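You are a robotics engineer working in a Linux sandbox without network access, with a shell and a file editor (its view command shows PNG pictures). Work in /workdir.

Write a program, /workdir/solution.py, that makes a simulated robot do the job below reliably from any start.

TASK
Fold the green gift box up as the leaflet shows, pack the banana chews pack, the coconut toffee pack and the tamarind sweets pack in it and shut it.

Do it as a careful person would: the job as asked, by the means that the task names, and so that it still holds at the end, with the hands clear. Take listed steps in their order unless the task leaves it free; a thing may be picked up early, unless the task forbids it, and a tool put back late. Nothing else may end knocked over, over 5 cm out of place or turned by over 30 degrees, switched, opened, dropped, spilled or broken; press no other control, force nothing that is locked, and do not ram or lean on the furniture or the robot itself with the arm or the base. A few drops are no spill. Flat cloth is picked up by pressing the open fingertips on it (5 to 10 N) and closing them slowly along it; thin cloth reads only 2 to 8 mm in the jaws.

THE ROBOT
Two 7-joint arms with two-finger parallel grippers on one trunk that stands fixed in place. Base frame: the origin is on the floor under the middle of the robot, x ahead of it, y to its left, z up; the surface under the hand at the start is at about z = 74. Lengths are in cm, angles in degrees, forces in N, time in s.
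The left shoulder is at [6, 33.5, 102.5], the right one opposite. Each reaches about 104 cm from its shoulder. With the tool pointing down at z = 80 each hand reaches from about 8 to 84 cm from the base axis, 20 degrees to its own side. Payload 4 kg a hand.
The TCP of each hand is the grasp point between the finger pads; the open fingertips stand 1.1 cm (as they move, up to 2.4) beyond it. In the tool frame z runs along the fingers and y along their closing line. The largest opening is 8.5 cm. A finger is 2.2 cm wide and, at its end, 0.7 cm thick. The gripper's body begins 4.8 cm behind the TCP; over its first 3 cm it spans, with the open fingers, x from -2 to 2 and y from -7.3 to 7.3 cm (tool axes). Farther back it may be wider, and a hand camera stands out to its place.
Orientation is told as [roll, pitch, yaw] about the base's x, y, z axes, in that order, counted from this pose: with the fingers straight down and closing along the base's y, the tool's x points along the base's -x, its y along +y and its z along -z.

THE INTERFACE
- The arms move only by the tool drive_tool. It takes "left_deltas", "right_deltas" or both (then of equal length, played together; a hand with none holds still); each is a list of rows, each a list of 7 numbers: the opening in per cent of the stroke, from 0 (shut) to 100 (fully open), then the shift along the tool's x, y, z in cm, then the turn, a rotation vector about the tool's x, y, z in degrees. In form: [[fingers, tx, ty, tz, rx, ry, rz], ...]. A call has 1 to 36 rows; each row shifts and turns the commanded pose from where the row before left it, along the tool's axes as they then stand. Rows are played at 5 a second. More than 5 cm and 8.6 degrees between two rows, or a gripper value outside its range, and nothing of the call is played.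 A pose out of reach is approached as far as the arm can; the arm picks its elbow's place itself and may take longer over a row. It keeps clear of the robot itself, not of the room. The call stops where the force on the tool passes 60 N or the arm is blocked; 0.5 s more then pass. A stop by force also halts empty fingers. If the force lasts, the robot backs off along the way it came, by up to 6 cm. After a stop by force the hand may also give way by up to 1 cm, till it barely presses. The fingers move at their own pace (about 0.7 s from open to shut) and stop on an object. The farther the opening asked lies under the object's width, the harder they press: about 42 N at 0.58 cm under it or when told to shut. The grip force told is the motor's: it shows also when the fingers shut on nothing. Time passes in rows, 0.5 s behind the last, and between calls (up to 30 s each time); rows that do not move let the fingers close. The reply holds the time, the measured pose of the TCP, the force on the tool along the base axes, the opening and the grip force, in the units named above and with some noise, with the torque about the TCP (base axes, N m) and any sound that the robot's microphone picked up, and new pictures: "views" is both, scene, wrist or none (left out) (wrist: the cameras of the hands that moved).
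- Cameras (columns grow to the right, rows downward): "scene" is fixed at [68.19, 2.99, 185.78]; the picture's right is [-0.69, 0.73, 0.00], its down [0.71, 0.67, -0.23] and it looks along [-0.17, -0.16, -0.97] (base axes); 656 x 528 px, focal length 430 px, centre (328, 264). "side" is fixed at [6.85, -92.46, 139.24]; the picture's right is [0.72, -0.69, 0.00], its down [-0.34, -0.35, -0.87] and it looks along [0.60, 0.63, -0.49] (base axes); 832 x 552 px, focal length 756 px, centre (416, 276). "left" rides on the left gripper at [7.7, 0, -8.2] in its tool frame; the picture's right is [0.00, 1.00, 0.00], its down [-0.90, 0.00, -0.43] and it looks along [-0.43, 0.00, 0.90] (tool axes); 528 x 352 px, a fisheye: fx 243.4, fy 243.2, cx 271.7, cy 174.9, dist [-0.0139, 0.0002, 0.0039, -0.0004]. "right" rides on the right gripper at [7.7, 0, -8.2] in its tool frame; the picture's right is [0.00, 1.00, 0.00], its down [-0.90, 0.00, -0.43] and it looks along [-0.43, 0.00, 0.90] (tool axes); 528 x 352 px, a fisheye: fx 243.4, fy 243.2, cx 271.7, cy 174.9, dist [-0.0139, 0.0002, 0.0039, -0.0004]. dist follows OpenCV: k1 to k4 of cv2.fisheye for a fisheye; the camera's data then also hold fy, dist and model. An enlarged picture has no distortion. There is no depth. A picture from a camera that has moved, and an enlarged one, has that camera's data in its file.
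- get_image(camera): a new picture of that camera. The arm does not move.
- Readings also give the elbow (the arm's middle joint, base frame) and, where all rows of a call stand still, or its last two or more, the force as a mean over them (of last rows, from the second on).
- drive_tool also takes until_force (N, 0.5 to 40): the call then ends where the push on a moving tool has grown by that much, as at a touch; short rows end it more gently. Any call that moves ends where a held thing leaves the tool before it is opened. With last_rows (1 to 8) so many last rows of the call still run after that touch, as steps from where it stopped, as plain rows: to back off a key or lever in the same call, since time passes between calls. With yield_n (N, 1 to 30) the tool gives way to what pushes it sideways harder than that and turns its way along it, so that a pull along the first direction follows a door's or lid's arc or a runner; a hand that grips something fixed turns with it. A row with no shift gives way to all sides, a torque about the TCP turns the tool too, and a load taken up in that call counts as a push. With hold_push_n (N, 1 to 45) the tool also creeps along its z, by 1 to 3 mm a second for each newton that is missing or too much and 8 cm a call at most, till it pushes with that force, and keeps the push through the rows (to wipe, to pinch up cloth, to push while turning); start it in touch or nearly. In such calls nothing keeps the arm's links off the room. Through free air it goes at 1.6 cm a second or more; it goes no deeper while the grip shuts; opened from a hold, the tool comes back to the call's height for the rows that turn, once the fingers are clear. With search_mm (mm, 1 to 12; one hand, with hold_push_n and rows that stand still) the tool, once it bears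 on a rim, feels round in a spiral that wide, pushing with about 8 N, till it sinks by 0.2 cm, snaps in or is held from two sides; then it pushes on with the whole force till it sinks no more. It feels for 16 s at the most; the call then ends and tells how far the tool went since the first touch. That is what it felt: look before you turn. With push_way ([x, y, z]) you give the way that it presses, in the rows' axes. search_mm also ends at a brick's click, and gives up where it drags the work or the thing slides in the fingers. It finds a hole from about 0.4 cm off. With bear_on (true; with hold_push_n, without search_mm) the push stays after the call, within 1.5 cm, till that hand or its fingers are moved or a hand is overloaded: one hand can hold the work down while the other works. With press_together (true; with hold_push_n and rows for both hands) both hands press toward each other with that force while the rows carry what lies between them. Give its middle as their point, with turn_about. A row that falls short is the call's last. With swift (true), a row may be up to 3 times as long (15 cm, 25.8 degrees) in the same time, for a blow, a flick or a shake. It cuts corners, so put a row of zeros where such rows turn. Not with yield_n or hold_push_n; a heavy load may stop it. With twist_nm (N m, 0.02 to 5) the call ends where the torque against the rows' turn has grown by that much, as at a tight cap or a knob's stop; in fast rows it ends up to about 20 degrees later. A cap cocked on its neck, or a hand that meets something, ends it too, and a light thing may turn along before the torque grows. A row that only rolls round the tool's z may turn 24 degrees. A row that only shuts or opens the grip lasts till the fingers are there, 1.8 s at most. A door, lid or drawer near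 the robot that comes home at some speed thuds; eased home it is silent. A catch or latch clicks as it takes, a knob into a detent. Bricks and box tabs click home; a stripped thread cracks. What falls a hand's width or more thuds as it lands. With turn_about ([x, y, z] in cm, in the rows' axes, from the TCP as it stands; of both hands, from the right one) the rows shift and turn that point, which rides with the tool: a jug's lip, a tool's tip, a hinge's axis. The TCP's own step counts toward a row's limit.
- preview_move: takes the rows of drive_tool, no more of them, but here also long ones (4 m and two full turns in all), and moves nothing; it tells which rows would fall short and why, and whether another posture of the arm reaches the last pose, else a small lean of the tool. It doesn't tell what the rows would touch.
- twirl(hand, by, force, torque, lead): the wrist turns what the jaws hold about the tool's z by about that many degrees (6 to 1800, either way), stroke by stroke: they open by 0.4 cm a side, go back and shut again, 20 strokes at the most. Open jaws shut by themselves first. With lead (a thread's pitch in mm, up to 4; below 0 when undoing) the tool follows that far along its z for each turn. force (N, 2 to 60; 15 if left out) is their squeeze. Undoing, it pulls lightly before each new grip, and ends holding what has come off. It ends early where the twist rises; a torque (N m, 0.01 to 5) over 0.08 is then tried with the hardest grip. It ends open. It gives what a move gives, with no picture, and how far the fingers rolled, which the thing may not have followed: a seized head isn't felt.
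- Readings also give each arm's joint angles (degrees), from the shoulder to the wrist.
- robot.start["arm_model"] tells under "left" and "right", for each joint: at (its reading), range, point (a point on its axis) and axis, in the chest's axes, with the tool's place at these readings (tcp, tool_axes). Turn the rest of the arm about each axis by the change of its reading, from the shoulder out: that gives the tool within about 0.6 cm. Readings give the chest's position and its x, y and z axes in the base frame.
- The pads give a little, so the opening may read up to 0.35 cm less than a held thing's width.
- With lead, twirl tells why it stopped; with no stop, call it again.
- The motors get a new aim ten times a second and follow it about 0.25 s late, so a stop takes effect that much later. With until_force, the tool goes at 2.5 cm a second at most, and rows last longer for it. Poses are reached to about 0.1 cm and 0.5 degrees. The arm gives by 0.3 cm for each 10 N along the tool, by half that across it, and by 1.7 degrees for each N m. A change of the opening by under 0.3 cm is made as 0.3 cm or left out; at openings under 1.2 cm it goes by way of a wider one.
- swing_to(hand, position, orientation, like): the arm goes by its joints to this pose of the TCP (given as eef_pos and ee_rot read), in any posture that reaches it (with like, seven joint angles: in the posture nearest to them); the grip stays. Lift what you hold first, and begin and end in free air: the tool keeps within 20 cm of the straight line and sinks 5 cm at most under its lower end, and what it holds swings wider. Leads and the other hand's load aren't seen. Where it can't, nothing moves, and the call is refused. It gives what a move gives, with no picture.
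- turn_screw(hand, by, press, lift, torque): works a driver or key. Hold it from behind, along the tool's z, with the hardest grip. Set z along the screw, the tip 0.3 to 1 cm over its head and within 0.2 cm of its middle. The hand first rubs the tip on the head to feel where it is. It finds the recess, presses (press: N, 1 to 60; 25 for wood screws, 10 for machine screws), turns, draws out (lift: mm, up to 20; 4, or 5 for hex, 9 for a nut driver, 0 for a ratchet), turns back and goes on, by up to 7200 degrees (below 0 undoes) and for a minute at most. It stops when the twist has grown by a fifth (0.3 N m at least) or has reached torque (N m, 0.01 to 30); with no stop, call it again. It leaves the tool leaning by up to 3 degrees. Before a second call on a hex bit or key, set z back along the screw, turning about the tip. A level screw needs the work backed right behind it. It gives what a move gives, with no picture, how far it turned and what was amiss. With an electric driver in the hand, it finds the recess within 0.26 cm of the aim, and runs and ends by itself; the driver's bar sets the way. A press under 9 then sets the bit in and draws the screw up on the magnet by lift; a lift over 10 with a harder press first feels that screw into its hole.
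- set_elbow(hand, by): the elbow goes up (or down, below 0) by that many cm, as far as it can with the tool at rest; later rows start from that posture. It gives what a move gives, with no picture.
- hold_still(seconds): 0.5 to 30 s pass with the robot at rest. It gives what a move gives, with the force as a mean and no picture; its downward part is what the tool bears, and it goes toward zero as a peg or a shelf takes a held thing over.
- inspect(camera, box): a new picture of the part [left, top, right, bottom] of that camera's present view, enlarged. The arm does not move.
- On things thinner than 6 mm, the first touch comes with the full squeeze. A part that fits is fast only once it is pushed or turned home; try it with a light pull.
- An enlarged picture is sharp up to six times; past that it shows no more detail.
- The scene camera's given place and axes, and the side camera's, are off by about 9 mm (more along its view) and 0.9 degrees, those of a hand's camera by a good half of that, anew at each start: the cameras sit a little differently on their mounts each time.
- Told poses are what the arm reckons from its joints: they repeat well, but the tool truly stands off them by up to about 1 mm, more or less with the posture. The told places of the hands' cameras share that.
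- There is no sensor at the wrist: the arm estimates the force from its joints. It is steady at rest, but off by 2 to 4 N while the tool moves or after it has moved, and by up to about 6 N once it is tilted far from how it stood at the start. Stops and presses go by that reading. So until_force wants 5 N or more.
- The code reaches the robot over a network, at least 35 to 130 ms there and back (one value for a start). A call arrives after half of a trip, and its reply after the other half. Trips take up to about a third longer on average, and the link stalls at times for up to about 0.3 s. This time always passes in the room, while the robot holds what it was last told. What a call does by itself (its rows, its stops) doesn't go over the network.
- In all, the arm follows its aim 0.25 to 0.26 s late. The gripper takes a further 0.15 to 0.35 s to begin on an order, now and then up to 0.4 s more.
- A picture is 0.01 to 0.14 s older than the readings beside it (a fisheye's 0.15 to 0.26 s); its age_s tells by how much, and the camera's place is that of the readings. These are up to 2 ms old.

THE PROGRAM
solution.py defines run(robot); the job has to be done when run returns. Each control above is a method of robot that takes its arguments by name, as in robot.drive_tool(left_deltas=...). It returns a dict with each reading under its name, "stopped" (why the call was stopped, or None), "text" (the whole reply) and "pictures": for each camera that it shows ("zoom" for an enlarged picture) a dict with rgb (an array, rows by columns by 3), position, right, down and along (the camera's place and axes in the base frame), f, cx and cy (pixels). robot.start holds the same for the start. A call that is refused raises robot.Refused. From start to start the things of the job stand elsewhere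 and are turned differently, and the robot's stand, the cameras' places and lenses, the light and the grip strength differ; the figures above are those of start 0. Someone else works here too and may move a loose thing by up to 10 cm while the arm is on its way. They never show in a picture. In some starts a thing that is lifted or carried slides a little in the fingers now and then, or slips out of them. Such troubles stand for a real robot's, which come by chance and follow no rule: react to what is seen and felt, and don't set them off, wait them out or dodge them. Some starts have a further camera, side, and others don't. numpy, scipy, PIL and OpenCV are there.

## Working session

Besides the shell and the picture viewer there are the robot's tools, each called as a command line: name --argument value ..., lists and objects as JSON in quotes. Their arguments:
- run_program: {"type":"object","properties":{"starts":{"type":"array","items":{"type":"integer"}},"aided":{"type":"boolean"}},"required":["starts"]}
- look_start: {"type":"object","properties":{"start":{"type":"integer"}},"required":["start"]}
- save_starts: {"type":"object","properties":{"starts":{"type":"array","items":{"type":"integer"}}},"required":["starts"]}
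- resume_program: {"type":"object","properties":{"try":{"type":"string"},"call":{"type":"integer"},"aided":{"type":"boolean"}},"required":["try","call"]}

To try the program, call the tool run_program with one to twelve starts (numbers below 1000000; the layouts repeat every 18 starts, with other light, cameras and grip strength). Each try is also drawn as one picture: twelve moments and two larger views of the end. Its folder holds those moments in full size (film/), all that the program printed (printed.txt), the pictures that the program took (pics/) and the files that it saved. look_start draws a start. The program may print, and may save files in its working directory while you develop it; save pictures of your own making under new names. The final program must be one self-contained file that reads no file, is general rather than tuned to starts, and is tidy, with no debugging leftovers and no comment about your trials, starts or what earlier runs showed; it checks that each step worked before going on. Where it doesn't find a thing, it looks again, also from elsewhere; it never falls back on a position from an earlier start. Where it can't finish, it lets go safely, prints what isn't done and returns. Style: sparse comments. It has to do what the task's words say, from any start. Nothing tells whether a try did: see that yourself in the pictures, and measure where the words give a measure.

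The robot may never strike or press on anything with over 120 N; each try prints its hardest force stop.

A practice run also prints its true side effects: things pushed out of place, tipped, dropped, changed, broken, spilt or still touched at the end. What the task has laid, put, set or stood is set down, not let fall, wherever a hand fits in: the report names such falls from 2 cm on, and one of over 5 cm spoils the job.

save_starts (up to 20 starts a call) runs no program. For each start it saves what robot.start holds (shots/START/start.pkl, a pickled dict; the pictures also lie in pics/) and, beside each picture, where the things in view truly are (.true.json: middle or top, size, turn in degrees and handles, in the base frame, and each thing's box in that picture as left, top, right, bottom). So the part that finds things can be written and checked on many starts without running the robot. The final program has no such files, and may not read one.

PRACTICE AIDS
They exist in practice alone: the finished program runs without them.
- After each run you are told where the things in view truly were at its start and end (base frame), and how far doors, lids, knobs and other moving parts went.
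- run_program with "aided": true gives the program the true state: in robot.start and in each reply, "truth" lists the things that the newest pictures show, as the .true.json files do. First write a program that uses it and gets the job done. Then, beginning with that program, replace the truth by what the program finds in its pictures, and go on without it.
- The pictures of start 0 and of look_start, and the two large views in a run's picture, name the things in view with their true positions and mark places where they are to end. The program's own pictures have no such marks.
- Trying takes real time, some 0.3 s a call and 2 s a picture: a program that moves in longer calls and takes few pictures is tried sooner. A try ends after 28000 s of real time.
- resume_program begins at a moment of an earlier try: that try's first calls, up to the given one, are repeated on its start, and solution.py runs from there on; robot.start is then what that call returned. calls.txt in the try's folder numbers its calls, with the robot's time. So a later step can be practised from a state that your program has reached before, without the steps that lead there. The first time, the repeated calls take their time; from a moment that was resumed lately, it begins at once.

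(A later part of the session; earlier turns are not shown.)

View /workdir/tmp/m2.png

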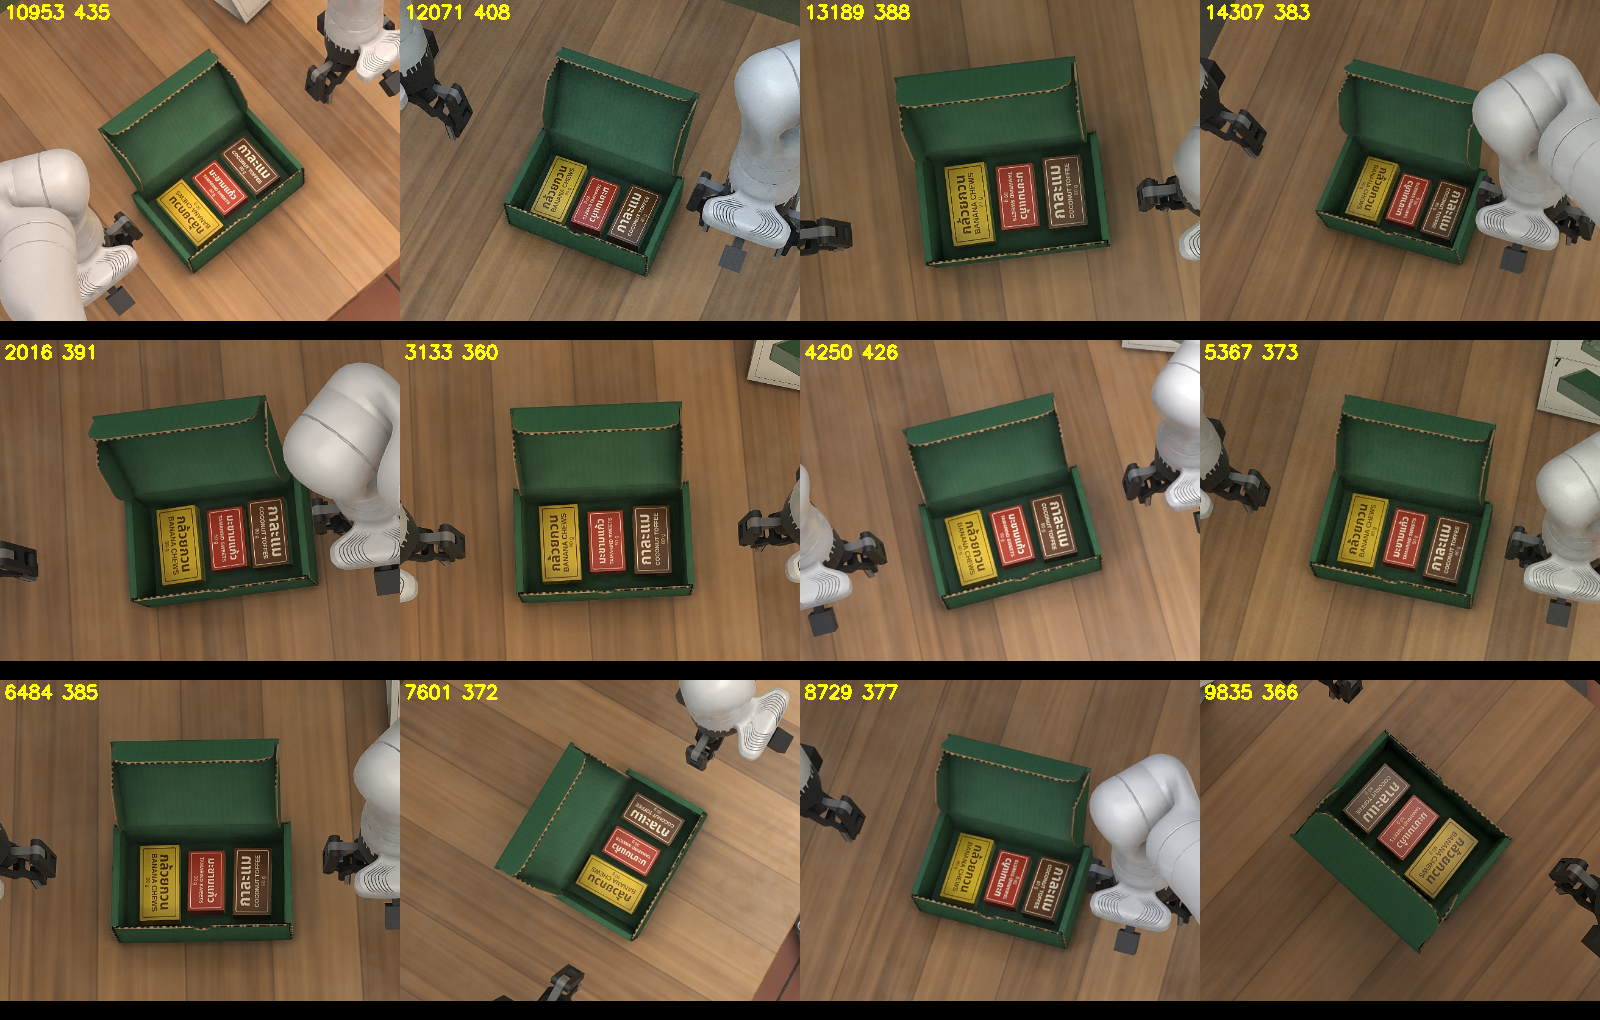

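```bash
cd /workdir && sed -n 420,860p solution.py
```

```text
    layers = [(light, -0.1, True, 0.35), (strokes, 0.3, True, 0.65)]
    if name == 'banana':
        # A bright picture washes out this pack's print, but not its yellow shape.
        layers = [(light, -0.1, True, 0.25), (strokes, -0.1, True, 0.45), (view.sample(view.yellow, points), 0.8, False, 0.35)]
    for image, margin, printed, weight in layers:
        image = blur(image - image.mean(), 0.2)
        for score, yaw in zip(scores, yaws):
            ink, area = label(name, yaw, pitch, margin, printed)
            variance = cv2.filter2D(image ** 2, -1, area) - cv2.filter2D(image, -1, area) ** 2
            score += weight * cv2.filter2D(image, -1, ink) / np.sqrt(np.maximum(variance, 0) + 0.03 ** 2)
    inside = np.all(np.abs(points[..., :2] - around[:2]) < reach, -1)
    return np.dstack([points[..., :2], yaws[scores.argmax(0)]]), scores.max(0) * inside


def pack_colour(view, name, points, pitch):
    """Where the colour suits the pack, and more so where table or card lies all round."""
    red, green, blue = np.log(cv2.GaussianBlur(view.sample(view.rgb, points), (0, 0), 1.1 / pitch) + 1).transpose(2, 0, 1)
    warm, cool = red - green, blue - green
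    suits = {'banana': (cool < -0.42) & (warm > 0) & (green > 4.4),
             'tamarind': (warm > 0.15) & (warm + cool > 0.08),
             'coconut': (warm > 0.1) & (cool > -0.42) & (np.abs(warm + cool) < 0.14)}[name]
    bare = cv2.blur(view.sample(view.wood | view.card, points), (int(15 / pitch),) * 2)
    return suits * np.interp(bare, (0.2, 0.6), (0.5, 1))


def find_pack(views, name, around=(58, 0), reach=(40, 64), floor=0.0, taken=()):
    """How well the pack's printed top was matched, from 0 to 1, and its place (x, y, yaw)."""
    found, height = [(0.0, None)], TABLE + floor + PACK_HEIGHT
    for view in views:
        places, scores = match_label(view, name, around, reach, 0.3, np.arange(0, 360, 10), height)
        scores *= pack_colour(view, name, places * (1, 1, 0) + W * height, 0.3)
        tried = list(taken)
        for _ in range(2):
            for other in tried:
                scores[np.linalg.norm(places[..., :2] - other[:2], axis=-1) < 4] = 0
            place = places.reshape(-1, 3)[scores.argmax()]
            tried.append(place)
            if scores.max() < 0.25:
                break
            for half, pitch, turns in ((2.7, 0.13, np.r_[-9:10:3, 171:190:3]), (0.4, 0.08, np.arange(-3, 4))):
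                close, match = match_label(view, name, place, (half, half), pitch, place[2] + turns, height)
                place = close.reshape(-1, 3)[match.argmax()]
            found.append((match.max(), place))
    return max(found, key=lambda match: match[0])


WORK = vec(50, 11, -90)
BALANCE = vec(0, 7, 0)
SHOULDER = vec(6, 33.5)


def shoulder(s):
    return SHOULDER * (1, -s)


def distance_within(mask):
    return cv2.distanceTransform(np.pad(mask, 1).astype(np.uint8), cv2.DIST_L2, 5)[1:-1, 1:-1]


def cell(points):
    index = np.clip(np.rint(points[..., :2] - GRID[0, 0, :2]).astype(int), 0, np.array(GRID.shape[:2]) - 1)
    return index[..., 0], index[..., 1]


def table_top(views, place, packs, votes):
    """The cells of GRID that so many views show as open table, the blank and the packs counted in."""
    bare = sum(view.sample(view.wood, GRID) > 0.5 for view in views) >= votes
    bare |= footprint(place, GRID) < 1.5
    for pack in packs:
        bare |= np.linalg.norm(GRID[..., :2] - pack[:2], axis=-1) < 5
    for operation, size in ((cv2.MORPH_CLOSE, 5), (cv2.MORPH_OPEN, 7)):
        bare = cv2.morphologyEx(bare.astype(np.uint8), operation, np.ones((size, size), np.uint8))
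    parts = cv2.connectedComponents(bare)[1]
    return parts == parts[cell(place)]


def plan_route(place, table):
    """Places for the flat blank on its way to the working place, clear of what stands on the table."""
    room = distance_within(table | np.roll(table, -5, 0))
    rim = np.array([(u, v, 0) for panel in PANELS.values() for u, v in panel[3]])
    shifts = chart(np.arange(-12., 13), np.arange(-15., 16), 0).reshape(-1, 3)

    def cleared(place):
        cramped = np.maximum(0, 5 - room[cell(place + shifts[:, None] + rim @ turn(W, place[2]).T)])
        return place + shifts[np.argmin(3 * np.sum(cramped ** 2, 1) + shifts ** 2 @ (3, 1, 0))]

    ends = [end + turn(W, end[2]) @ BALANCE for end in (place, cleared(WORK))]
    way = ends[1] - ends[0]
    way[2] = wrap(way[2])
    steps = int(np.ceil(max(abs(way[2]) / 20, np.linalg.norm(way[:2]) / 7, 1)))
    route = [ends[0] + way * t for t in np.arange(steps) / steps]
    return [cleared(stop - turn(W, stop[2]) @ BALANCE) for stop in route] + [cleared(WORK)]


def needed_room(place, route):
    """For each cell of GRID, the distance to where the blank will slide or the hands work low."""
    swept = np.zeros(GRID.shape[:2], bool)
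    for a, b in zip([place] + route, route):
        for t in (0, 0.5, 1):
            swept |= footprint(a + t * vec(*(b - a)[:2], wrap(b[2] - a[2])), GRID) < 1
    u, v, _ = np.moveaxis((GRID - route[-1]) @ turn(W, route[-1][2]), -1, 0)
    swept |= (np.abs(u) < 32) & (np.abs(v) < 3) | (np.abs(u + 11) < 11) & (np.abs(v - 20) < 3)
    swept |= (np.abs(u - 12) < 12) & (np.abs(v + 10) < 3)
    return cv2.distanceTransform((~swept).astype(np.uint8), cv2.DIST_L2, 5)


def pack_corners(name, place):
    half = np.array(PACKS[name]) / 2
    return place + chart(half[0] * vec(-1, 0, 1), half[1] * vec(-1, 1), 0).reshape(-1, 3) @ turn(W, place[2]).T


def parking_place(name, packs, table, room, s):
    """The nearest place within the hand's reach where a pack, laid along x, is out of the way."""
    spots = GRID.reshape(-1, 3) * (1, 1, 0)
    corners = cell(spots[:, None] + pack_corners(name, vec(0, 0, 0)))
    from_shoulder = np.linalg.norm(spots[:, :2] - shoulder(s), axis=1)
    lack = np.maximum(0, 3 - distance_within(table)[corners].min(1)) * 3 + np.maximum(0, 3 - room[corners].min(1))
    lack += np.maximum(0, from_shoulder - 69) + np.maximum(0, 27 - from_shoulder)
    for other in packs.keys() - {name}:
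        apart = np.abs(spots[:, None] - pack_corners(other, packs[other]))[..., :2] - (8, 7)
        lack += np.maximum(0, -apart.max(2).min(1))
    return spots[np.argmin(30 * lack + np.linalg.norm(spots[:, :2] - packs[name][:2], axis=1))]


HOME = (1, 34, -35, 80, 20, 72, 142)
SURVEY = ((42, 28), (60, 20), (40, 45))
TRIES = 2
HINGE = vec(0, 6.65, 6.65)
PLUMB = aim(W, -V)
SLOTS = {'banana': -5.8, 'coconut': 6, 'tamarind': 0.2}
WITHIN_WINGS = 8.8


def drop_off(name):
    """As near to a pack's slot as the open jaws fit between the walls."""
    return np.clip(SLOTS[name], -3.5, 3.5)


def lid_axes(rise):
    """Along the lid from its hinge, and its inward normal."""
    return -V * cosd(rise) + W * sind(rise), -V * sind(rise) - W * cosd(rise)


def straddle(first, second, up, cam, step=1.2):
    """Jaws whose fingertips' inner edges stand at the two points."""
    across = unit(second - first)
    up = unit(up - across * (up @ across))
    side = np.cross(across, up)
    return Pose((first + second) / 2, aim(up, side * np.sign(side @ cam)), np.linalg.norm(second - first), step)


def scoop(s, u, v, length, cam):
    """Open jaws whose lower finger slides along the table under a raised flap."""
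    axes = aim(tilt(54, s * U), cam)
    finger = vec(0, -np.sign(axes[2, 1]) * 3.83, -0.33)
    return [Pose((s * (u + out), v, w), axes, 7, step, finger)
            for out, w, step in ((length + 2, 6, 3), (length + 1.5, 0.65, 1.5), (3.6, 0.65, 0.8))]


def over_wall(s, at, gap, lean, back, step):
    """Jaws astride a side wall, leaning out and back; `at` is the inner fingertip's low corner."""
    axes = aim(tilt(lean, s * U), V) @ turn(V, back)
    return Pose(vec(s, 1, 1) * at, axes, gap, step, (-1.1, np.sign(axes[0, 1]) * -s * gap / 2, 0))


def clamp(s, w, gap, step=0.3, back=38):
    return over_wall(s, (10.53 - gap / 2, 2.2, w), gap, 0, back, step)


class Job(Arms):
    def __init__(self, robot):
        super().__init__(robot)
        self.mounts = {camera: np.zeros(6) for camera in ('scene', *HANDS)}
        self.place, self.folds, self.locked = None, {}, {}
        self.packs, self.stowed, self.carrier = {}, [], None
        self.lid_went_down = False
        self.to_do = ['fold the box', *(f'put the {name} pack in' for name in SLOTS), 'shut the lid']

    # Looking

    def view(self, camera):
        return View(self.call('get_image', camera=camera)['pictures'][camera], self.mounts[camera])

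    def close_up(self):
        seen = self.overview.pixels(faces(self.place, self.folds).reshape(-1, 3))
        size = self.overview.rgb.shape[1::-1]
        box = np.clip([seen.min(0) - 35, seen.max(0) + 35], 0, size).astype(int)
        return View(self.call('inspect', camera='scene', box=box.ravel().tolist())['pictures']['zoom'], self.mounts['scene'])

    def views(self):
        return [self.close_up()] + [self.view(hand) for hand in HANDS]

    def look(self, expected=None):
        """Finds the box anew and measures its walls, its lid and the folds that are expected to have changed."""
        expected = expected or {}
        loose = [name for name in {**expected, 'front': 0, 'back': 0, 'lid': 0} if name not in self.locked]
        shapes = [{**self.folds, **change, **self.locked} for change in ([expected, {}] if expected else [{}])]
        for again in (False, True):
            views, place = self.views(), self.place
            if again:
                shifts = [(x, y, yaw) for x in range(-12, 13, 3) for y in range(-12, 13, 3) for yaw in (-12, 0, 12)]
                place = likeliest(views, [(place + shift, shapes[0]) for shift in shifts])[0]
            place, folds, agreement = likeliest(views, [fit(views, place, shape, loose) for shape in shapes])
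            if agreement > 0.55 if again else agreement > 0.75 and np.linalg.norm((place - self.place)[:2]) < 2:
                self.place, self.folds = place, folds
                self.set_frame(*place)
                return
        raise Failed('the box was not made out in the pictures')

    def look_at_lid(self, expected):
        self.move({'left': [Pose((-1, -6, 27), aim(tilt(22, -V), -V), STROKE)],
                   'right': [Pose((19, 11, 28), aim(tilt(12, U), -V), STROKE)]})
        self.look(expected)
        self.stand_by()

    def survey(self):
        """Finds the blank and the packs, from further places if need be."""
        self.both(lambda s: [self.here(HAND[s], W * max(0, 36 - self.tip(HAND[s])[2]), STROKE)])
        views = []
        for x, y in SURVEY:
            for s, hand in HAND.items():
                self.swing(hand, (x, -s * y, TABLE + 38), DOWN, HOME)
            fresh = [self.view(camera) for camera in self.mounts]
            self.overview = fresh[0]
            views += fresh
            place, share = find_blank(views)
            if share < 0.6:
                continue
            self.place = fit(views, place, {}, calibrate=True)[0]
            for name in PACKS:
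                match, place = find_pack(fresh, name, taken=self.packs.values()) if name not in self.packs else (0, None)
                if match > 0.6:
                    self.packs[name] = place
            if len(self.packs) == len(PACKS):
                return views
        raise Failed('the box or a pack was not found')

    def find_flat(self):
        views = [self.view(hand) for hand in HANDS]
        place, share = find_blank(views)
        if share < 0.5:
            views.append(self.view('scene'))
            place, share = find_blank(views)
        self.place, _, agreement = fit(views, place, {})
        self.set_frame(*self.place)

    def calibrate(self):
        """Sets the cameras' mounts right by views of the flat blank from three sides."""
        views = []
        for cam, u, v in ((lambda s: -V, 15, 6), (lambda s: -s * U, 19, 6), (lambda s: V, 13, 6)):
            self.both(lambda s: [Pose((s * u, v, 20), aim(W, cam(s)), STROKE)])
            views += [self.view(hand) for hand in HANDS]
        self.both(lambda s: [Pose((s * 19, 3, 20), aim(W, -s * U), STROKE)])
        self.stand_by()
        views += self.views()
        self.place, _, agreement = fit(views, self.place, {}, calibrate=True)
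        self.set_frame(*self.place)
        return agreement > 0.7

    def flipped(self, hand):
        return self.state[hand + '_joint angles'][5] < 0

    def stand_by(self):
        if not self.both(lambda s: [Pose((s * 22, -4, 17), PLUMB, STROKE)], may_stop=True) or any(map(self.flipped, HANDS)):
            self.back_off()
        self.anchor(*HANDS)

    def let_go(self):
        """Sets a carried pack down, frees the card and draws both hands clear, wherever they are."""
        if self.carrier:
            self.set_down()
        for hand in sorted(HANDS, key=lambda hand: -self.tip(hand)[2]):
            gap = min(max(self.gap[hand], self.width(hand) + 1.5), STROKE)
            self.go(hand, *[self.here(hand, gap=gap)] * 4, self.here(hand, self.here(hand).axes[:, 2] * -7, gap, 1), may_stop=True)
            self.go(hand, self.here(hand, W * max(0, 33 - self.tip(hand)[2])), may_stop=True)

    def back_off(self):
        """Goes to stand by on a way high over the box, where a flipped wrist can be swung back."""
        self.let_go()
        self.set_frame(*self.place)
        for s, hand in HAND.items():
            above = Pose((s * 22, -4, 33), PLUMB, STROKE, 4)
            if self.flipped(hand) or not self.go(hand, above, may_stop=True) or self.flipped(hand):
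                self.swing(hand, self.origin + self.axes @ above.tcp, self.axes @ PLUMB, HOME)
        self.both(lambda s: [Pose((s * 22, -4, 17), PLUMB, STROKE)])

    # The packs

    def grip_axes(self, s, place):
        """Tool axes for a pack, in its own frame; the hand leans back for a far one."""
        along = turn(W, place[2])[:2, 0]
        back = np.sign(along @ (shoulder(s) - place[:2]))
        wrist = lambda lean: np.linalg.norm(place[:2] + along * back * 31 * sind(lean) - shoulder(s))
        lean = next((lean for lean in (0, 10, 20, 30) if wrist(lean) < 69), 36)
        return aim(tilt(lean, back * U), U * np.sign(along @ (-0.35, s)))

    def sight_pack(self, s, name):
        """Hovers over a pack until it is seen right below the hand."""
        hand, others = HAND[s], [place for other, place in self.packs.items() if other != name]
        for height in (13, 13, 22, 13, 17, 13):
            was = self.packs[name]
            self.set_frame(*was)
            axes = self.grip_axes(s, was)
            self.go(hand, Pose(-axes[:, 2] * height, axes, STROKE, 4))
            self.anchor(hand)
            match, place = find_pack([self.view(hand)], name, was, (14, 14), taken=others)
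            if match > 0.47 and np.linalg.norm((place - was)[:2]) < 2.5 and abs(wrap(place[2] - was[2], 180)) < 15:
                self.packs[name] = place
                return
            if match < 0.6:
                match, place = max((match, place), find_pack([self.view('scene'), self.view(HAND[-s])], name, taken=others),
                                   key=lambda found: found[0])
            if match > 0.55:
                self.packs[name] = place
        raise Failed(f'the {name} pack was not found')

    def pick(self, s, name, height=0.7):
        """Grips a pack across its width; tells where the fingertips are, in the pack's frame."""
        hand, width = HAND[s], PACKS[name][1]
        for _ in range(4):
            self.sight_pack(s, name)
            self.set_frame(*self.packs[name])
            inside = bool(self.locked) and np.all(np.abs(self.in_box(self.packs[name])[:2]) < (10.5, 6.5))
            axes, gap = self.grip_axes(s, self.packs[name]), width + 0.7 if inside else 8.2
            at = W * (height + 0.8 * abs(axes[2, 0]) + CARD * inside)
            self.go(hand, Pose(W * (8 if inside else 4), axes, gap))
            if self.go(hand, Pose(at + W * 0.2, axes, gap, 1.5), until_force=12, may_stop=True):
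                self.go(hand, *[Pose(at, axes, width - 0.5)] * 4)
                if self.holds(hand, name):
                    self.carrier = s
                    return at - W * CARD * inside
            self.go(hand, *[self.here(hand, gap=gap)] * 3, self.here(hand, W * 9, gap))
        raise Failed(f'the {name} pack could not be gripped')

    def holds(self, hand, name):
        return abs(self.width(hand) - PACKS[name][1]) < 0.35

    def release(self, spare):
        hand, self.carrier = HAND[self.carrier], None
        gap = min(self.width(hand) + spare, STROKE)
        self.go(hand, *[self.here(hand, gap=gap)] * 3, self.here(hand, W * 2.5, gap))

    def set_down(self):
        """Puts what is carried on the table, clear of the box."""
        s, hand = self.carrier, HAND[self.carrier]
        self.set_frame(*self.place)
        u, v, w = self.tip(hand)
        if self.locked and abs(u) < 18 and abs(v) < 14:
            self.go(hand, *[self.here(hand, shift) for shift in ((0, 0, 9.5 - w), (0, -2 - v, 9.5 - w), (s * 20 - u, -2 - v, 9.5 - w))])
        self.go(hand, self.here(hand, W * (0.6 - self.tip(hand)[2])), until_force=10, may_stop=True)
        self.release(2)

    def side_of(self, name):
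        return -1 if self.packs[name][1] > 0 else 1

    def clear_the_way(self, table, room):
        def in_the_way(name):
            far = np.linalg.norm(self.packs[name][:2] - shoulder(self.side_of(name))) > 70
            return far or room[cell(pack_corners(name, self.packs[name]))].min() <= 2

        for name in sorted(PACKS, key=lambda name: -abs(self.packs[name][1])):
            for _ in range(3):
                if not in_the_way(name):
                    break
                s = self.side_of(name)
                spot = parking_place(name, self.packs, table, room, s)
                self.park(s, name, spot)
                if np.linalg.norm((self.packs[name] - spot)[:2]) < 1.5:
                    break
            else:
                raise Failed(f'the {name} pack could not be moved out of the way')

    def park(self, s, name, spot):
        hand, width = HAND[s], PACKS[name][1]
        at = self.pick(s, name)
        axes = self.here(hand).axes
        self.go(hand, self.here(hand, W * 3.5, step=1.5))
        self.set_frame(*spot[:2], np.round(self.packs[name][2] / 180) * 180)
        if self.holds(hand, name):
            self.go(hand, Pose(at + W * 3.5, axes, width - 0.5))
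            self.packs[name] = spot
            self.go(hand, Pose(at, axes, width - 0.5, 1), until_force=10, may_stop=True)
        self.release(2.5)
        self.go(hand, self.here(hand, W * 9))
        self.sight_pack(s, name)

    def place_in_box(self, s, name):
        """Sets a pack down between the walls and, but for the middle one, slides it aside."""
        hand, width, u, at = HAND[s], PACKS[name][1], SLOTS[name], drop_off(name)
        height = self.pick(s, name, 0.7 if at != u else 1.25)[2] + CARD
        # Only the thin ends of the fingers fit between two packs.
        over, low = height + 8, height if at != u else height + 0.25
        pose = lambda u, w, gap, step=3.0, v=0.4: Pose((u, v, w), PLUMB, gap, step)

        def carry(*poses):
            self.go(hand, *poses)
            self.anchor(hand)
            if not self.holds(hand, name):
                self.carrier = None
                raise Failed(f'the {name} pack slipped out')

        carry(self.here(hand, W * 8))
        self.set_frame(*self.place)
        if abs(self.tip(hand)[0]) > 11:
            carry(pose(s * 19, over, width - 0.5, v=-8))
            self.look()
            carry(pose(s * 14, over, width - 0.5, v=-12), pose(at, over, width - 0.5, v=-12))
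        carry(pose(at, over, width - 0.5))
        match, place = find_pack([self.view(hand)], name, self.measured(hand)[0], (3, 3), over - height + CARD)
        slid = self.in_box(place)[1] - 0.4 if match > 0.5 else 0
        self.go(hand, *[pose(at, w, width - 0.5, 1, 0.4 - slid) for w in (over, low)], until_force=10, may_stop=True)
        if self.tip(hand)[2] > height + 1.6:
            raise Failed(f'the {name} pack met something')
        self.release(0.6)
        if at != u:
            behind = lambda middle, clear: middle - np.sign(u) * (width / 2 + clear)
            self.go(hand, self.here(hand, gap=0))
            self.go(hand, pose(behind(at, 1.6), 4, 0), pose(behind(at, 1.6), 1.1, 0, 1.5),
                    pose(behind(u, 1.1), 1.1, 0, 0.7), pose(behind(at, 1.6), 1.5, 0))
        self.go(hand, self.here(hand, W * 10))

    def in_box(self, place):
        """A place (x, y, yaw), told from the box."""
        return turn(W, -self.place[2]) @ (place - self.place)

    def under_wing(self, name):
        return np.abs(pack_corners(name, self.in_box(self.packs[name]))[:, 0]).max() > WITHIN_WINGS

    def lies_well(self, name):
        """Whether a pack is in the box, clear of the lid's flaps and of the room for those to come."""
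        u, v, _ = pack_corners(name, self.in_box(self.packs[name])).T
        clear = all(u.max() < slot - 3 or u.min() > slot + 3 for other, slot in SLOTS.items() if other not in (name, *self.stowed))
        return clear and not self.under_wing(name) and -5.7 < v.min() and v.max() < 6.9

    def take_off_wall(self, s, name, u):
        """Feels for a fallen pack that leans on the front wall, inside or outside, and lays it flat on the table."""
        hand, width = HAND[s], PACKS[name][1]
        for away in (V, -V):
            pose = lambda w, step: Pose(vec(u, -6.65, w) + away * 2.3, aim(tilt(15, away), -V), width + 2, step)
            self.go(hand, pose(13, 3))
            self.go(hand, pose(4, 1.5), until_force=10, may_stop=True)
```

```bash
cd /workdir && sed -n 860,1311p solution.py
```

```text
            self.go(hand, pose(4, 1.5), until_force=10, may_stop=True)
            self.go(hand, *[self.here(hand, gap=width - 0.5)] * 4, self.here(hand, W * 9, width - 0.5))
            if self.holds(hand, name):
                self.carrier = s
                self.go(hand, Pose(vec(s * 20, -2, 13) - away * 2, aim(tilt(30, -away), -V), width - 0.5))
                self.packs[name] = vec(*self.measured(hand)[0][:2], self.place[2] + 90)
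                self.set_down()
                self.go(hand, self.here(hand, W * 9))
                break
        self.stand_by()

    def sight_in_box(self, s, name):
        self.go(HAND[s], Pose((SLOTS[name] * 0.6, -1, 15), PLUMB, STROKE))
        above, others = self.view(HAND[s]), [place for other, place in self.packs.items() if other != name]
        self.stand_by()
        self.look()
        match, place = find_pack([above], name, self.place, (6, 10), CARD, others)
        if match > 0.42:
            self.packs[name] = place
        return match > 0.42

    def nudge(self, s, name, goal):
        """A fingertip, lightly on a pack's top, slides it along the box's floor."""
        u, v, _ = self.in_box(self.packs[name])
        start, way = vec(np.clip(u, -5.2, 5.2), v, CARD + PACK_HEIGHT - 0.35), vec(goal - u, 0.4 - v, 0)
        end = start + way * 1.1 + unit(way) * 0.15
        self.go(HAND[s], Pose(start + W * 12, PLUMB))
        self.anchor(HAND[s])
        self.go(HAND[s], Pose(start + W, PLUMB, 0, 2), *[Pose(at, PLUMB, 0, 0.3) for at in (start, end, end + W)], Pose(end + W * 12, PLUMB))
        self.packs[name] = self.packs[name] + self.axes @ way

    def push_off_wall(self, name):
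        """With the jaws astride a side wall, the inner finger goes down beside it and pushes a pack inward."""
        u, v, _ = self.in_box(self.packs[name])
        s = int(np.sign(u))
        pose = lambda inner, w, step: Pose((s * (inner + 3), v, w), aim(tilt(10, -V), -V), 6, step)
        self.go(HAND[s], pose(9, 14, 3))
        self.anchor(HAND[s])
        self.go(HAND[s], pose(9, 4, 2), pose(9.85, 3.2, 0.4), pose(9.85, 2.05, 0.4), pose(8.7, 2.05, 0.3), pose(9, 3, 0.5), pose(9, 14, 3))
        self.stand_by()

    def settle(self, name):
        """Slides a pack in the box to its place if need be; tells whether it lies well."""
        s = self.side_of(name)
        for spare_tries in (2, 1, 0):
            if not self.sight_in_box(s, name):
                return False
            if self.lies_well(name) or not spare_tries:
                return self.lies_well(name)
            if self.under_wing(name):
                self.push_off_wall(name)
            else:
                self.nudge(s, name, SLOTS[name])

    def stow(self, name):
        for spare_tries in (3, 2, 1, 0):
            s, set_down = self.side_of(name), True
            try:
                self.place_in_box(s, name)
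            except Failed:
                set_down, u = False, self.in_box(self.measured(HAND[s])[0])[0]
                self.back_off()
                self.look()
                if abs(u) < 5:
                    self.take_off_wall(s, name, u)
            if (set_down or not spare_tries) and self.settle(name):
                self.stowed.append(name)
                return
            if self.sight_in_box(s, name):
                # A pack that fell in or lies askew is gripped anew, where the fingers have room.
                self.nudge(s, name, drop_off(name))
                self.stand_by()
        raise Failed(f'the {name} pack could not be put in the box')

    # The flat blank

    def drag(self, goal):
        """Two fingertips slide the blank toward a place; it follows them by about three fifths."""
        spin, shift = wrap(goal[2] - self.place[2]), self.axes.T @ vec(*(goal - self.place)[:2], 0)
        share = 1.65 * min(1, 25 / max(abs(spin), 0.1), 7 / max(np.linalg.norm(shift), 0.1))
        spin, shift = spin * share, shift * share
        steps = int(max(abs(spin) / 4, np.linalg.norm(shift) / 1.2, 1))

        def pose(s, t, w, step=3.0):
            first = vec(0, 1.5, 0) - shift * 0.2 + turn(W, -spin / 2) @ self.axes.T @ V * -s * 12
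            at = lambda t: shift * t + turn(W, spin * t) @ first
            # Leaning back, the fingertips ride over the creases.
            return Pose(at(t) + W * w, aim(tilt(8, at(0) - at(1)), self.axes.T @ -U), 0, step)

        self.both(lambda s: [pose(s, 0, 7, 4), pose(s, 0, 1.3, 2), pose(s, 0, -0.15, 0.5)], may_stop=True)
        self.both(lambda s: [pose(s, t, -0.15) for t in np.arange(1, steps + 1) / steps], may_stop=True)
        self.both(lambda s: [self.here(HAND[s], W * 1.5, step=0.7), self.here(HAND[s], W * 18, STROKE, 4)])
        self.anchor(*HANDS)
        self.find_flat()

    def slide(self, route):
        self.set_frame(*self.place)
        for stop in route:
            near, turned, strokes = (1.2, 2.5, 8) if stop is route[-1] else (3.5, 10, 2)
            for _ in range(strokes):
                if np.linalg.norm((stop - self.place)[:2]) < near and abs(wrap(stop[2] - self.place[2])) < turned:
                    break
                self.drag(stop)
        if np.linalg.norm((route[-1] - self.place)[:2]) > 3 or abs(wrap(route[-1][2] - self.place[2])) > 5:
            raise Failed('the blank could not be slid into place')

    def lay_out(self):
        views = self.survey()
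        route = plan_route(self.place, table_top(views, self.place, self.packs.values(), 1))
        table = table_top(views, self.place, self.packs.values(), 2)
        room = needed_room(self.place, route)
        self.clear_the_way(table, room)
        self.slide(route)
        if not self.calibrate():
            self.find_flat()
            self.slide(route[-1:])
            if not self.calibrate():
                raise Failed('the blank was not made out in the pictures')

    # Folding

    def press(self, hand, u, v, axes, gap, depth):
        """Holds the card down with the fingertips."""
        at = vec(u, v, CARD + 0.77 * abs(axes[2, 0]))
        self.go(hand, Pose(at - axes[:, 2] * 10, axes, gap), Pose(at + W * 0.8, axes, gap), Pose(at - W * depth, axes, gap, 0.5))

    def unpress(self, hand):
        self.go(hand, self.here(hand, W * 2.2, step=0.7), self.here(hand, W * 2.2 - self.here(hand).axes[:, 2] * 9))

    def check_grip(self, *hands):
        if min(map(self.width, hands)) < CARD / 2:
            raise Failed('the card is not in the jaws')

    def pry(self, s, u, v, length, cam):
        """A fingertip butts against a flat flap's edge and carries it up round its crease at u."""
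        hand, axes = HAND[s], aim(W, cam)
        pose = lambda out, w, step: Pose((s * (u + out), v, w), axes, 0, step, axes.T @ U * -s * 0.65)
        self.go(hand, pose(length + 1, 8, 3))
        for depth in (0.2, 0.35, 0.5):
            self.go(hand, pose(length + 1, 0.8, 2))
            self.anchor(hand)
            self.go(hand, pose(length + 1, -depth, 0.35), pose(length - 0.9, -depth, 0.35))
            radius = s * self.tip(hand)[0] - u - 1.35
            if self.tip(hand)[2] < 0.2 and radius > length - 1.4:
                break
            self.go(hand, self.here(hand, W * 1.2))
        else:
            raise Failed('the fingertip did not catch the edge')
        self.go(hand, *[pose(radius * cosd(a) + 0.13 * sind(a), 0.15 + radius * sind(a) - 0.13 * cosd(a) - 0.2 * max(0, 1 - a / 10), 0.6)
                        for a in range(0, 73, 4)])
        self.wait(1)
        self.go(hand, self.here(hand, (s * 0.7, 0, 1.2), step=0.7), self.here(hand, (s * 3, 0, 4)))

    def raise_back(self):
        """The left hand takes the lid by its wing and overbends the back wall."""
        def wing(wall, fold, lid, gap=0, step=1.5):
            axes = turn(U, wall + lid)
            crease = vec(0, 6.65, 0.15) + turn(U, wall) @ V * 6.5 + axes @ vec(-9.7, 5.85, 0)
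            out = axes @ vec(-cosd(fold), 0, sind(fold))
            return Pose(crease + out * 2, aim(out, axes @ V), gap, step)

        self.go('left', Pose((-17, 20, 10), aim(W, U)))
        if self.folds.get(('wing', -1), 0) < 20:
            self.press('right', 4, 20.5, aim(tilt(20, -V), -V), STROKE, 1.4)
            self.pry(-1, 9.7, 20.5, 5.5, V)
            self.unpress('right')
        self.press('right', -3, -3.5, aim(tilt(33, -V), -V), STROKE, 1.5)
        self.go('left', *scoop(-1, 9.7, 19, 5.5, V), wing(0, 45, 0, 1.6, 0.5), *[wing(0, 45, 0)] * 4)
        self.check_grip('left')
        self.go('left', *[wing(a, np.interp(a, (5, 70, 120, 160), (45, 0, 0, -20)), np.interp(a, (100, 160), (0, -50)))
                          for a in range(5, 161, 5)])
        self.wait(25)
        self.go('left', *[wing(a, np.interp(a, (85, 160), (5, -20)), np.interp(a, (85, 160), (-15, -50))) for a in range(155, 84, -5)])
        self.go('left', *[self.here('left', gap=5)] * 4, self.here('left', U * -7, 5))
        self.unpress('right')
        self.go('left', Pose((-22, 0, 16), aim(tilt(30, -U), U)))

    def raise_front(self):
        """The right hand takes the front wall by its ear and overbends it."""
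        def ear(wall, gap=0, step=1.5):
            fold, radial = np.interp(wall, (0, 90, 160), (42, 0, -40)), turn(-U, wall) @ -V
            out = turn(-U, wall) @ vec(cosd(fold), 0, sind(fold))
            return Pose(vec(10.5, -6.65, 0.15) + radial * 3.6 + out * 2.4, aim(out * cosd(14) + radial * sind(14), radial), gap, step)

        self.both(lambda s: [Pose((19 * s + 3, -9, 13), PLUMB)])
        if self.folds.get(('front ear', 1), 0) < 20:
            self.press('left', -2, -8.5, aim(tilt(10, -V), -V), STROKE, 1.4)
            self.pry(1, 10.5, -9.5, 6.2, -V)
            self.unpress('left')
        self.press('left', -1, 1.8, aim(tilt(6, -V), -V), STROKE, 1.7)
        self.go('right', *scoop(1, 10.5, -10.3, 6.2, -V), ear(0, 1.6, 0.5), *[ear(0)] * 4)
        self.check_grip('right')
        self.go('right', *[ear(a) for a in range(5, 151, 5)])
        self.wait(20)
        self.go('right', *[ear(a) for a in range(145, 84, -5)])
        self.go('right', *[self.here('right', gap=4)] * 4, self.here('right', self.here('right').axes[:, 2] * -7, 4))
        self.unpress('left')
        self.go('right', Pose((24, -5, 14), aim(tilt(42, U), -V)))

    def sweep_ear(self, s, t):
        """A fingertip sweeps the front (t = -1) or back (t = 1) ear round its crease, well past square."""
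        def pose(a, radius=4.8, clear=0.0, w=0.0, step=1.2):
            along, outer = vec(s * cosd(a), -t * sind(a), 0), vec(s * sind(a), t * cosd(a), 0)
            axes = aim(tilt(42, s * U) - V * (np.interp(a, (70, 140), (0, 0.35)) if t > 0 else 0), -V)
            thick = np.abs(axes[:, :2].T @ outer) @ (1.1, 0.65)
            return Pose(vec(s * 10.5, t * 6.75, 1.1 + w) + along * radius + outer * (0.15 + thick + clear), axes, 0, step)

        self.go(HAND[s], pose(-22, 7.5, 1, 8, 3), pose(-22, 7.5, 1, 0, 2), pose(-22, 5.3, 1),
                *[pose(a, np.interp(a, (30, 90), (5.3, 4.8))) for a in range(-22, 155, 8)], pose(155))
        self.wait(4)
        self.go(HAND[s], *[pose(a, step=2) for a in range(155, 59, -15)], pose(60, 6, 1.5, 1, 2), pose(60, 9, 2, 9, 3))

    def turn_ears_in(self, s):
        self.go(HAND[s], Pose((s * 24, -3, 12), aim(tilt(42, s * U), -V)))
        self.press(HAND[-s], -s * 3, -0.5, aim(tilt(6, -V), -V), 7, 1.4)
        self.sweep_ear(s, -1)
        self.sweep_ear(s, 1)
        self.unpress(HAND[-s])

    def raise_side(self, s):
        """Creases the inner wall, lifts the side flap by it and pushes the outer wall upright."""
        hand, creased = HAND[s], self.folds.get(('inner', s), 0) > 20

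        def under(u, w, step=1.0):
            return Pose(vec(s * u, 0, w) - vec(s * cosd(54), 0, -sind(54)) * 3.5, aim(tilt(54, s * U), -V), 7, step)

        def push(u, w, step=1.0, lean=42):
            return Pose((s * u, 0, w), aim(tilt(lean, s * U), -s * U), 0, step)

        self.move({hand: [Pose((s * 26, 0, 12), PLUMB)], HAND[-s]: [Pose((-s * 8, 0, 14), aim(tilt(10, -s * U), s * U - V), 3)]})
        self.press(HAND[-s], -s * 3.7, 0.3, aim(tilt(20, -s * U), s * U), 2, 1.5)
        if not creased:
            self.pry(s, 18, 0, 6.3, -V)
        # On an arc round the outer wall's crease the fingertip need not slide on the card.
        radius = 7 if creased else 8
        self.go(hand, under(26.5, 6, 3), under(25.5, 0.7, 2), *[under(10.83 + radius * cosd(a), radius * sind(a)) for a in range(5, 66, 15)])
        self.wait(1)
        self.go(hand, under(17, 7.3, 2), under(24, 8, 2), push(24, 7, 2), push(21, 3.3, 2, 52),
                push(18, 3.5, 1, 52), push(16, 5.2, 1, 50), push(13.8, 6.6, 1, 46), push(11.3, 7.3))
        self.wait(3)
        self.go(hand, push(12.5, 7.6, 0.6), push(18.5, 8, 2), Pose((s * 24, 0, 12), aim(tilt(30, s * U), -V), 5))
        self.unpress(HAND[-s])

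    def roll_side(self, s):
        """Rolls the inner wall down over the ears and clamps it against the outer wall."""
        hand, helper = HAND[s], HAND[-s]

        def roll(u, w, gap, lean, step=1.0, back=27):
            return over_wall(s, (u, 1, w), gap, lean, back, step)

        def hold(w, gap, step=0.25):
            return Pose((-s * 10.5, 0, w), aim(W, s * U), gap, step)

        self.move({hand: [Pose((s * 26, 0, 13), aim(tilt(50, s * U), -V), 3)], helper: [hold(14, STROKE, 3)]})
        if self.locked:
            self.go(helper, hold(8, 4.4, 2), hold(5.8, 4.4, 0.4))
        else:
            # Closing on the far ears' top edges draws the front and back walls upright.
            self.go(helper, hold(7.8, STROKE, 2), hold(6.6, STROKE, 0.5), hold(6.2, 7), hold(5.8, 5.5), *[hold(5.6, 4.4)] * 2)
        self.go(hand, Pose((s * 23, 0, 9), aim(tilt(50, s * U), W), 3), roll(18.5, 10, 5, 50, 2, 10), roll(14, 11, 6.5, 50, 1.5, 20),
                roll(9.8, 10.8, 6.5, 50), roll(7.2, 9.3, 6.4, 48), roll(6.3, 7.4, 5.9, 36), roll(6.5, 5.8, 5.1, 26),
                roll(7.1, 4.3, 4.15, 16), roll(8.2, 3.2, 2.9, 7, back=29), roll(9, 2.6, 2.2, 0, back=32))
        self.go(hand, over_wall(s, (9, 2.2, 2.4), 2.2, 0, 38, 0.7), clamp(s, 2.4, 1.5), *[clamp(s, 2.4, 0.2)] * 5)
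        self.go(helper, self.here(helper, W * 2, step=0.7), self.here(helper, W * 7))
        self.press_home(s)

    def press_home(self, s):
        """The jaws' linkage bears on the wall's top while they work the inner wall's tabs into their slots."""
        hand, clicks = HAND[s], self.clicks
        self.go(hand, clamp(s, 2.4, 1.2))
        for depth in (-0.7, -0.9, -0.9, -1.0, -1.0):
            for w, gap, step in ((1.1, 1.2, 0.3), (1.1, 0.6, 0.3), (depth, 0.6, 0.25), (depth, 1.3, 0.25), (depth, 1.3, 0.3)):
                self.go(hand, clamp(s, w, gap, step), may_stop=True)
            if self.clicks > clicks:
                self.locked.update({(name, s): 90 for name in ('outer', 'top', 'inner', 'front ear', 'back ear')}, front=90, back=90)
                break
        self.go(hand, clamp(s, 2.4, 1.3, 0.6), *[clamp(s, 2.4, 4, 0.6)] * 4, clamp(s, 5, 4, 1.5, 30), clamp(s, 10, 4, 2, 30))
        self.back_off()

    def press_again(self, s):
        self.go(HAND[s], Pose((s * 20, 0, 14), aim(W, -s * U), 6), clamp(s, 11, 6, 2, 10), clamp(s, 5, 6, 1, 20), clamp(s, 2.4, 5),
                *[clamp(s, 2.4, 0.2)] * 5)
        self.press_home(s)

    def crease_wings(self):
        """Both hands grip the lid's wings and fold them in, each in turn past square."""
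        def pose(s, fold, gap, lift=0, step=1.5, rise=100):
            along, inward = lid_axes(rise)
            out = s * U * cosd(fold) + inward * sind(fold)
            axes = turn(U, max(0, rise - 97)) @ aim(along + out * 0.25, -out)
            return Pose(HINGE + s * 9.7 * U + along * (8.3 + lift) + out * 3.3, axes, gap, step)

        found = {s: np.clip(self.folds.get(('wing', s), 0), 0, 70) for s in HAND}
        rise = 90 - self.folds['lid']
        self.both(lambda s: [Pose((s * 17, 5, 23), aim(W, -s * U), 8), pose(s, found[s], 8, 6, 3, rise), pose(s, found[s], 8, rise=rise),
                             pose(s, found[s], 4, rise=rise / 2 + 50), pose(s, found[s], 2), *[pose(s, found[s], 0)] * 4])
        self.check_grip(*HANDS)
        self.both(lambda s: [pose(s, a, 0) for a in np.linspace(found[s], 80, 11)])
        for first in HAND:
            self.both(lambda s: [pose(s, a if s == first else 85, 0) for a in range(88, 121, 8)])
            self.wait(3)
            self.both(lambda s: [pose(s, a if s == first else 85, 0) for a in range(112, 85, -8)])
        self.both(lambda s: [pose(s, a, 0, rise=105) for a in (80, 72, 64)] + [pose(s, 64, 3, rise=105)] * 4
                  + [pose(s, 64, 3, 5, rise=105), Pose((s * 20, 3, 23), aim(W, -s * U), 3)])

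    def pinch_wings(self):
        """Pinches the wings flat against the lid, from where they spring back to square."""
        along, inward = lid_axes(93 - self.folds['lid'])

        def pose(s, out, front, back, step=1.0):
            at = HINGE + s * (9.7 + out) * U + along * 7.3
            return straddle(at - inward * (0.15 + back), at + inward * front, s * U + along * 0.65, along, step)

        away = lambda s: Pose((s * 22, 3, 24), aim(tilt(20, s * U), -s * U), 4)
        self.both(lambda s: [away(s), pose(s, 8, 3.2, 1.5, 3), pose(s, 4, 3.2, 1.5), pose(s, 0.3, 3.3, 1.2), pose(s, -2.2, 3, 0.3),
                             pose(s, -2.9, 2.2, 0), *[pose(s, -3, 1.55, 0)] * 2])
        self.wait(6)
        self.both(lambda s: [pose(s, -2.8, 2.5, 0), pose(s, -2, 3.3, 0), pose(s, 0, 3.3, 0), pose(s, 3, 3.3, 1, 1.5),
                             pose(s, 9, 3.3, 1, 3), away(s)])

    def hold_wall(self):
        axes = aim(tilt(24, -V), -V)
        self.go('right', Pose((16, -4, 16), axes, 4), Pose((10.5, -3, 9), axes, 4), Pose((10.5, -1.5, 4.3), axes, 4, 1.5),
                *[Pose((10.5, -1.5, 4.3), axes, 0)] * 3)

    def free_wall(self):
        self.go('right', *[self.here('right', gap=4)] * 3, self.here('right', W * 6, 4))

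    def crease_tuck(self):
        """The left hand grips the tuck flap and overbends it while the right holds the box."""
        def pose(rise, fold, gap, lift=0, step=1.5, back=0):
            along, inward = lid_axes(rise)
            out = along * cosd(fold) + inward * sind(fold)
            up = out * cosd(25) - U * sind(25)
            return Pose(HINGE + along * 12.95 + out * 2.8 - U * 2 + up * lift - inward * back, aim(up, U), gap, step)

        bent = lambda fold: pose(np.interp(fold, (20, 136), (96, 148)), fold, 0)
        self.hold_wall()
        self.go('left', Pose((-14, 8, 29), aim(W, U), STROKE), pose(96, 0, STROKE, 6, 3, 2.8), pose(96, 0, STROKE, back=2.8),
                pose(96, 0, 4, back=1), *[pose(96, 0, 0)] * 4)
        self.check_grip(*HANDS)
        self.go('left', *[bent(a) for a in range(8, 137, 8)])
        self.wait(4)
        self.go('left', *[bent(a) for a in range(128, 79, -8)], pose(118, 76, 0), *[pose(118, 76, 3)] * 4, pose(118, 76, 3, 4.5, 2),
                Pose((-12, 2, 26), aim(W, U), 3))
        self.free_wall()

    def tip_lid(self):
        """A fingertip pushes the lid from behind until it stays about upright."""
        pose = lambda u, v, w, step=3.0: Pose((u, v, w), aim(tilt(25, -U), U), 0, step)
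        self.go('left', pose(-19, 3, 20), pose(-18, 16.5, 17), pose(0, 16.5, 17), pose(0, 6.8, 17, 1.2))
        self.wait(2)
        self.go('left', pose(0, 12, 17.5, 1.2), pose(-17, 12, 20), pose(-19, 2, 20))

    def shut(self):
        """Jaws astride the tuck's crease keep it folded in while they bring the lid down."""
        def astride(rise):
            along, inward = lid_axes(rise)
            fold = np.interp(rise, (35, 70, 105), (113, 108, 116))
            crease, down = HINGE + along * 12.95, along * cosd(fold) + inward * sind(fold)
            on_lid = crease - along * np.interp(rise, (40, 80, 105), (5, 2.3, 1.3)) - inward * 0.15
            on_tuck = crease + down * np.interp(rise, (25, 60), (3, 3.6)) + (along * sind(fold) - inward * cosd(fold)) * 0.15
            return straddle(on_lid, on_tuck, W - U * 0.25, U, 1)

        def on_top(rise):
            along, inward = lid_axes(rise)
            at = HINGE + along * 8.2 - inward * 0.15
            return straddle(at, at - V * 6.8 + W * 0.3, W, U, 0.4)

        def over(v, w, step=3.0):
            return Pose(HINGE + lid_axes(first)[0] * 12.95 + (0, v, w), aim(W, U), 5, step)

        first = 95 if self.folds['lid'] < 10 else 90 - min(self.folds['lid'], 90)
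        self.go('left', Pose((-12, 4, 26), aim(W, U), 5), over(-0.2, 4.5))
        if first > 25:
            self.go('left', over(-0.5, 2, 1), over(-0.8, -0.5, 1),
                    *[astride(rise) for rise in (*range(95, 29, -5), 27, 24, 20, 17) if rise <= first + 3])
        self.go('left', *[on_top(rise) for rise in (17, 12, 6, 0, -3)])
        self.wait(15)
        self.lid_went_down = self.tip('left')[2] < 7
        self.go('left', self.here('left', W * 3, step=0.5), self.here('left', (-12, 0, 10)))

    def fold(self, what, step, wanted, others=None, look=None):
        """Does a step until the `wanted` folds are seen within their (least, usual, most) angles."""
        for _ in range(TRIES):
            try:
                step()
                self.stand_by()
            except Failed:
                self.back_off()
            (look or self.look)({**{name: usual for name, (_, usual, _) in wanted.items()}, **(others or {})})
            if all(least < self.folds[name] < most for name, (least, _, most) in wanted.items()):
                return
        raise Failed(f'could not {what}')

    def lock_side(self, s):
        def roll_or_press():
            (self.press_again if self.folds['outer', s] > 80 else self.roll_side)(s)

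        self.fold('raise a side', lambda: self.raise_side(s), {('outer', s): (30, 48, 75)}, {('inner', s): 33})
        for _ in range(TRIES):
            self.fold('roll a side in', roll_or_press, {('outer', s): (80, 90, 110)}, {('top', s): 90, ('inner', s): 90})
            if ('inner', s) in self.locked:
                return
        raise Failed("a side wall's tabs did not click home")

    def fold_walls(self):
        self.fold('raise the back wall', self.raise_back, {'back': (65, 86, 120)},
                  {'lid': -17, ('wing', -1): 4, ('back ear', -1): -24, ('back ear', 1): -24})
        self.fold('raise the front wall', self.raise_front, {'front': (65, 84, 120)}, {('front ear', -1): -16, ('front ear', 1): 0})
        for s in (1, -1):
            self.fold('turn the ears in', lambda: self.turn_ears_in(s), {(ear, s): (65, 88, 115) for ear in ('front ear', 'back ear')})
        for s in HAND:
            self.lock_side(s)

    def fold_lid(self):
        wings = lambda *angles: {('wing', s): angles for s in HAND}
        self.fold('crease the wings', self.crease_wings, wings(45, 64, 110), {'lid': -15}, self.look_at_lid)
        self.fold('fold the wings in', self.pinch_wings, wings(85, 93, 120), {'lid': -17}, self.look_at_lid)
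        self.fold('crease the tuck flap', self.crease_tuck, {'tuck': (55, 76, 120)}, {'lid': -28}, self.look_at_lid)

    def close(self):
        for name in self.stowed[:-1]:
            self.settle(name)
        self.fold('stand the lid up', self.tip_lid, {'lid': (-15, -6, 15)}, look=self.look_at_lid)
        for _ in range(3):
            self.fold('shut the lid', self.shut, {'lid': (85, 90, 180)}, {'tuck': 90}, self.look_at_lid)
            if self.lid_went_down:
                return
        raise Failed('the lid met something')

    def work(self):
        self.lay_out()
        self.fold_walls()
        self.fold_lid()
        self.to_do.pop(0)
        for name in SLOTS:
            self.stow(name)
            self.to_do.pop(0)
        self.close()


def run(robot):
    job = Job(robot)
    try:
        job.work()
    except Failed as trouble:
        print(f'Stopped: {trouble}. Not done: {", ".join(job.to_do)}.')
        try:
            job.let_go()
        except Failed as trouble:
            print(f'The hands could not be drawn clear: {trouble}.')
```

```bash
cd /workdir && python3 - <<'E'
import glob,re
for d in sorted(glob.glob('runs/077_start*')):
    calls=[l.split() for l in open(d+'/calls.txt')]
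    z=[int(c[0]) for c in calls if c[-1]=='inspect']
    print(d.split('start')[-1].rjust(6), calls[-1][1], 'zooms',len(z), 'first',z[0], [b-a for a,b in zip(z,z[1:])])
E
```

```text
 10953 962.4 zooms 22 first 102 [21, 21, 14, 14, 18, 24, 19, 31, 14, 9, 12, 11, 14, 10, 14, 17, 12, 6, 6, 8, 11]
 12071 921.0 zooms 24 first 62 [21, 21, 14, 14, 18, 30, 18, 25, 14, 9, 12, 11, 14, 17, 6, 10, 14, 10, 12, 6, 6, 8, 11]
 13189 899.4 zooms 22 first 67 [21, 21, 14, 14, 19, 25, 19, 25, 14, 9, 12, 11, 14, 10, 14, 10, 12, 6, 6, 8, 11]
 14307 884.2 zooms 22 first 52 [21, 21, 14, 14, 19, 29, 19, 25, 14, 9, 12, 11, 14, 18, 14, 10, 12, 6, 6, 8, 11]
  2016 899.5 zooms 23 first 62 [21, 21, 14, 14, 19, 24, 19, 26, 14, 9, 12, 11, 14, 10, 14, 10, 12, 6, 6, 9, 8, 11]
  3133 894.1 zooms 22 first 40 [21, 21, 14, 14, 18, 30, 18, 25, 14, 9, 12, 11, 14, 10, 14, 10, 12, 6, 6, 8, 11]
  4250 981.2 zooms 24 first 75 [21, 21, 14, 14, 18, 29, 18, 26, 14, 9, 12, 11, 14, 10, 14, 18, 6, 14, 12, 6, 6, 8, 11]
  5367 916.2 zooms 22 first 47 [21, 21, 14, 14, 19, 30, 20, 25, 14, 9, 12, 11, 14, 10, 14, 10, 12, 6, 6, 8, 11]
  6484 908.7 zooms 22 first 60 [21, 21, 14, 14, 18, 29, 19, 30, 14, 9, 12, 11, 14, 10, 14, 10, 12, 6, 6, 8, 11]
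  7601 907.9 zooms 22 first 52 [21, 21, 14, 14, 18, 24, 18, 27, 14, 9, 12, 11, 14, 10, 14, 10, 12, 6, 6, 8, 11]
  8729 884.4 zooms 22 first 52 [21, 21, 14, 14, 19, 30, 19, 26, 14, 9, 12, 11, 14, 10, 14, 10, 12, 6, 6, 8, 11]
  9835 868.5 zooms 22 first 45 [21, 21, 14, 14, 19, 25, 18, 30, 14, 9, 12, 11, 14, 10, 14, 10, 12, 6, 6, 8, 11]
```

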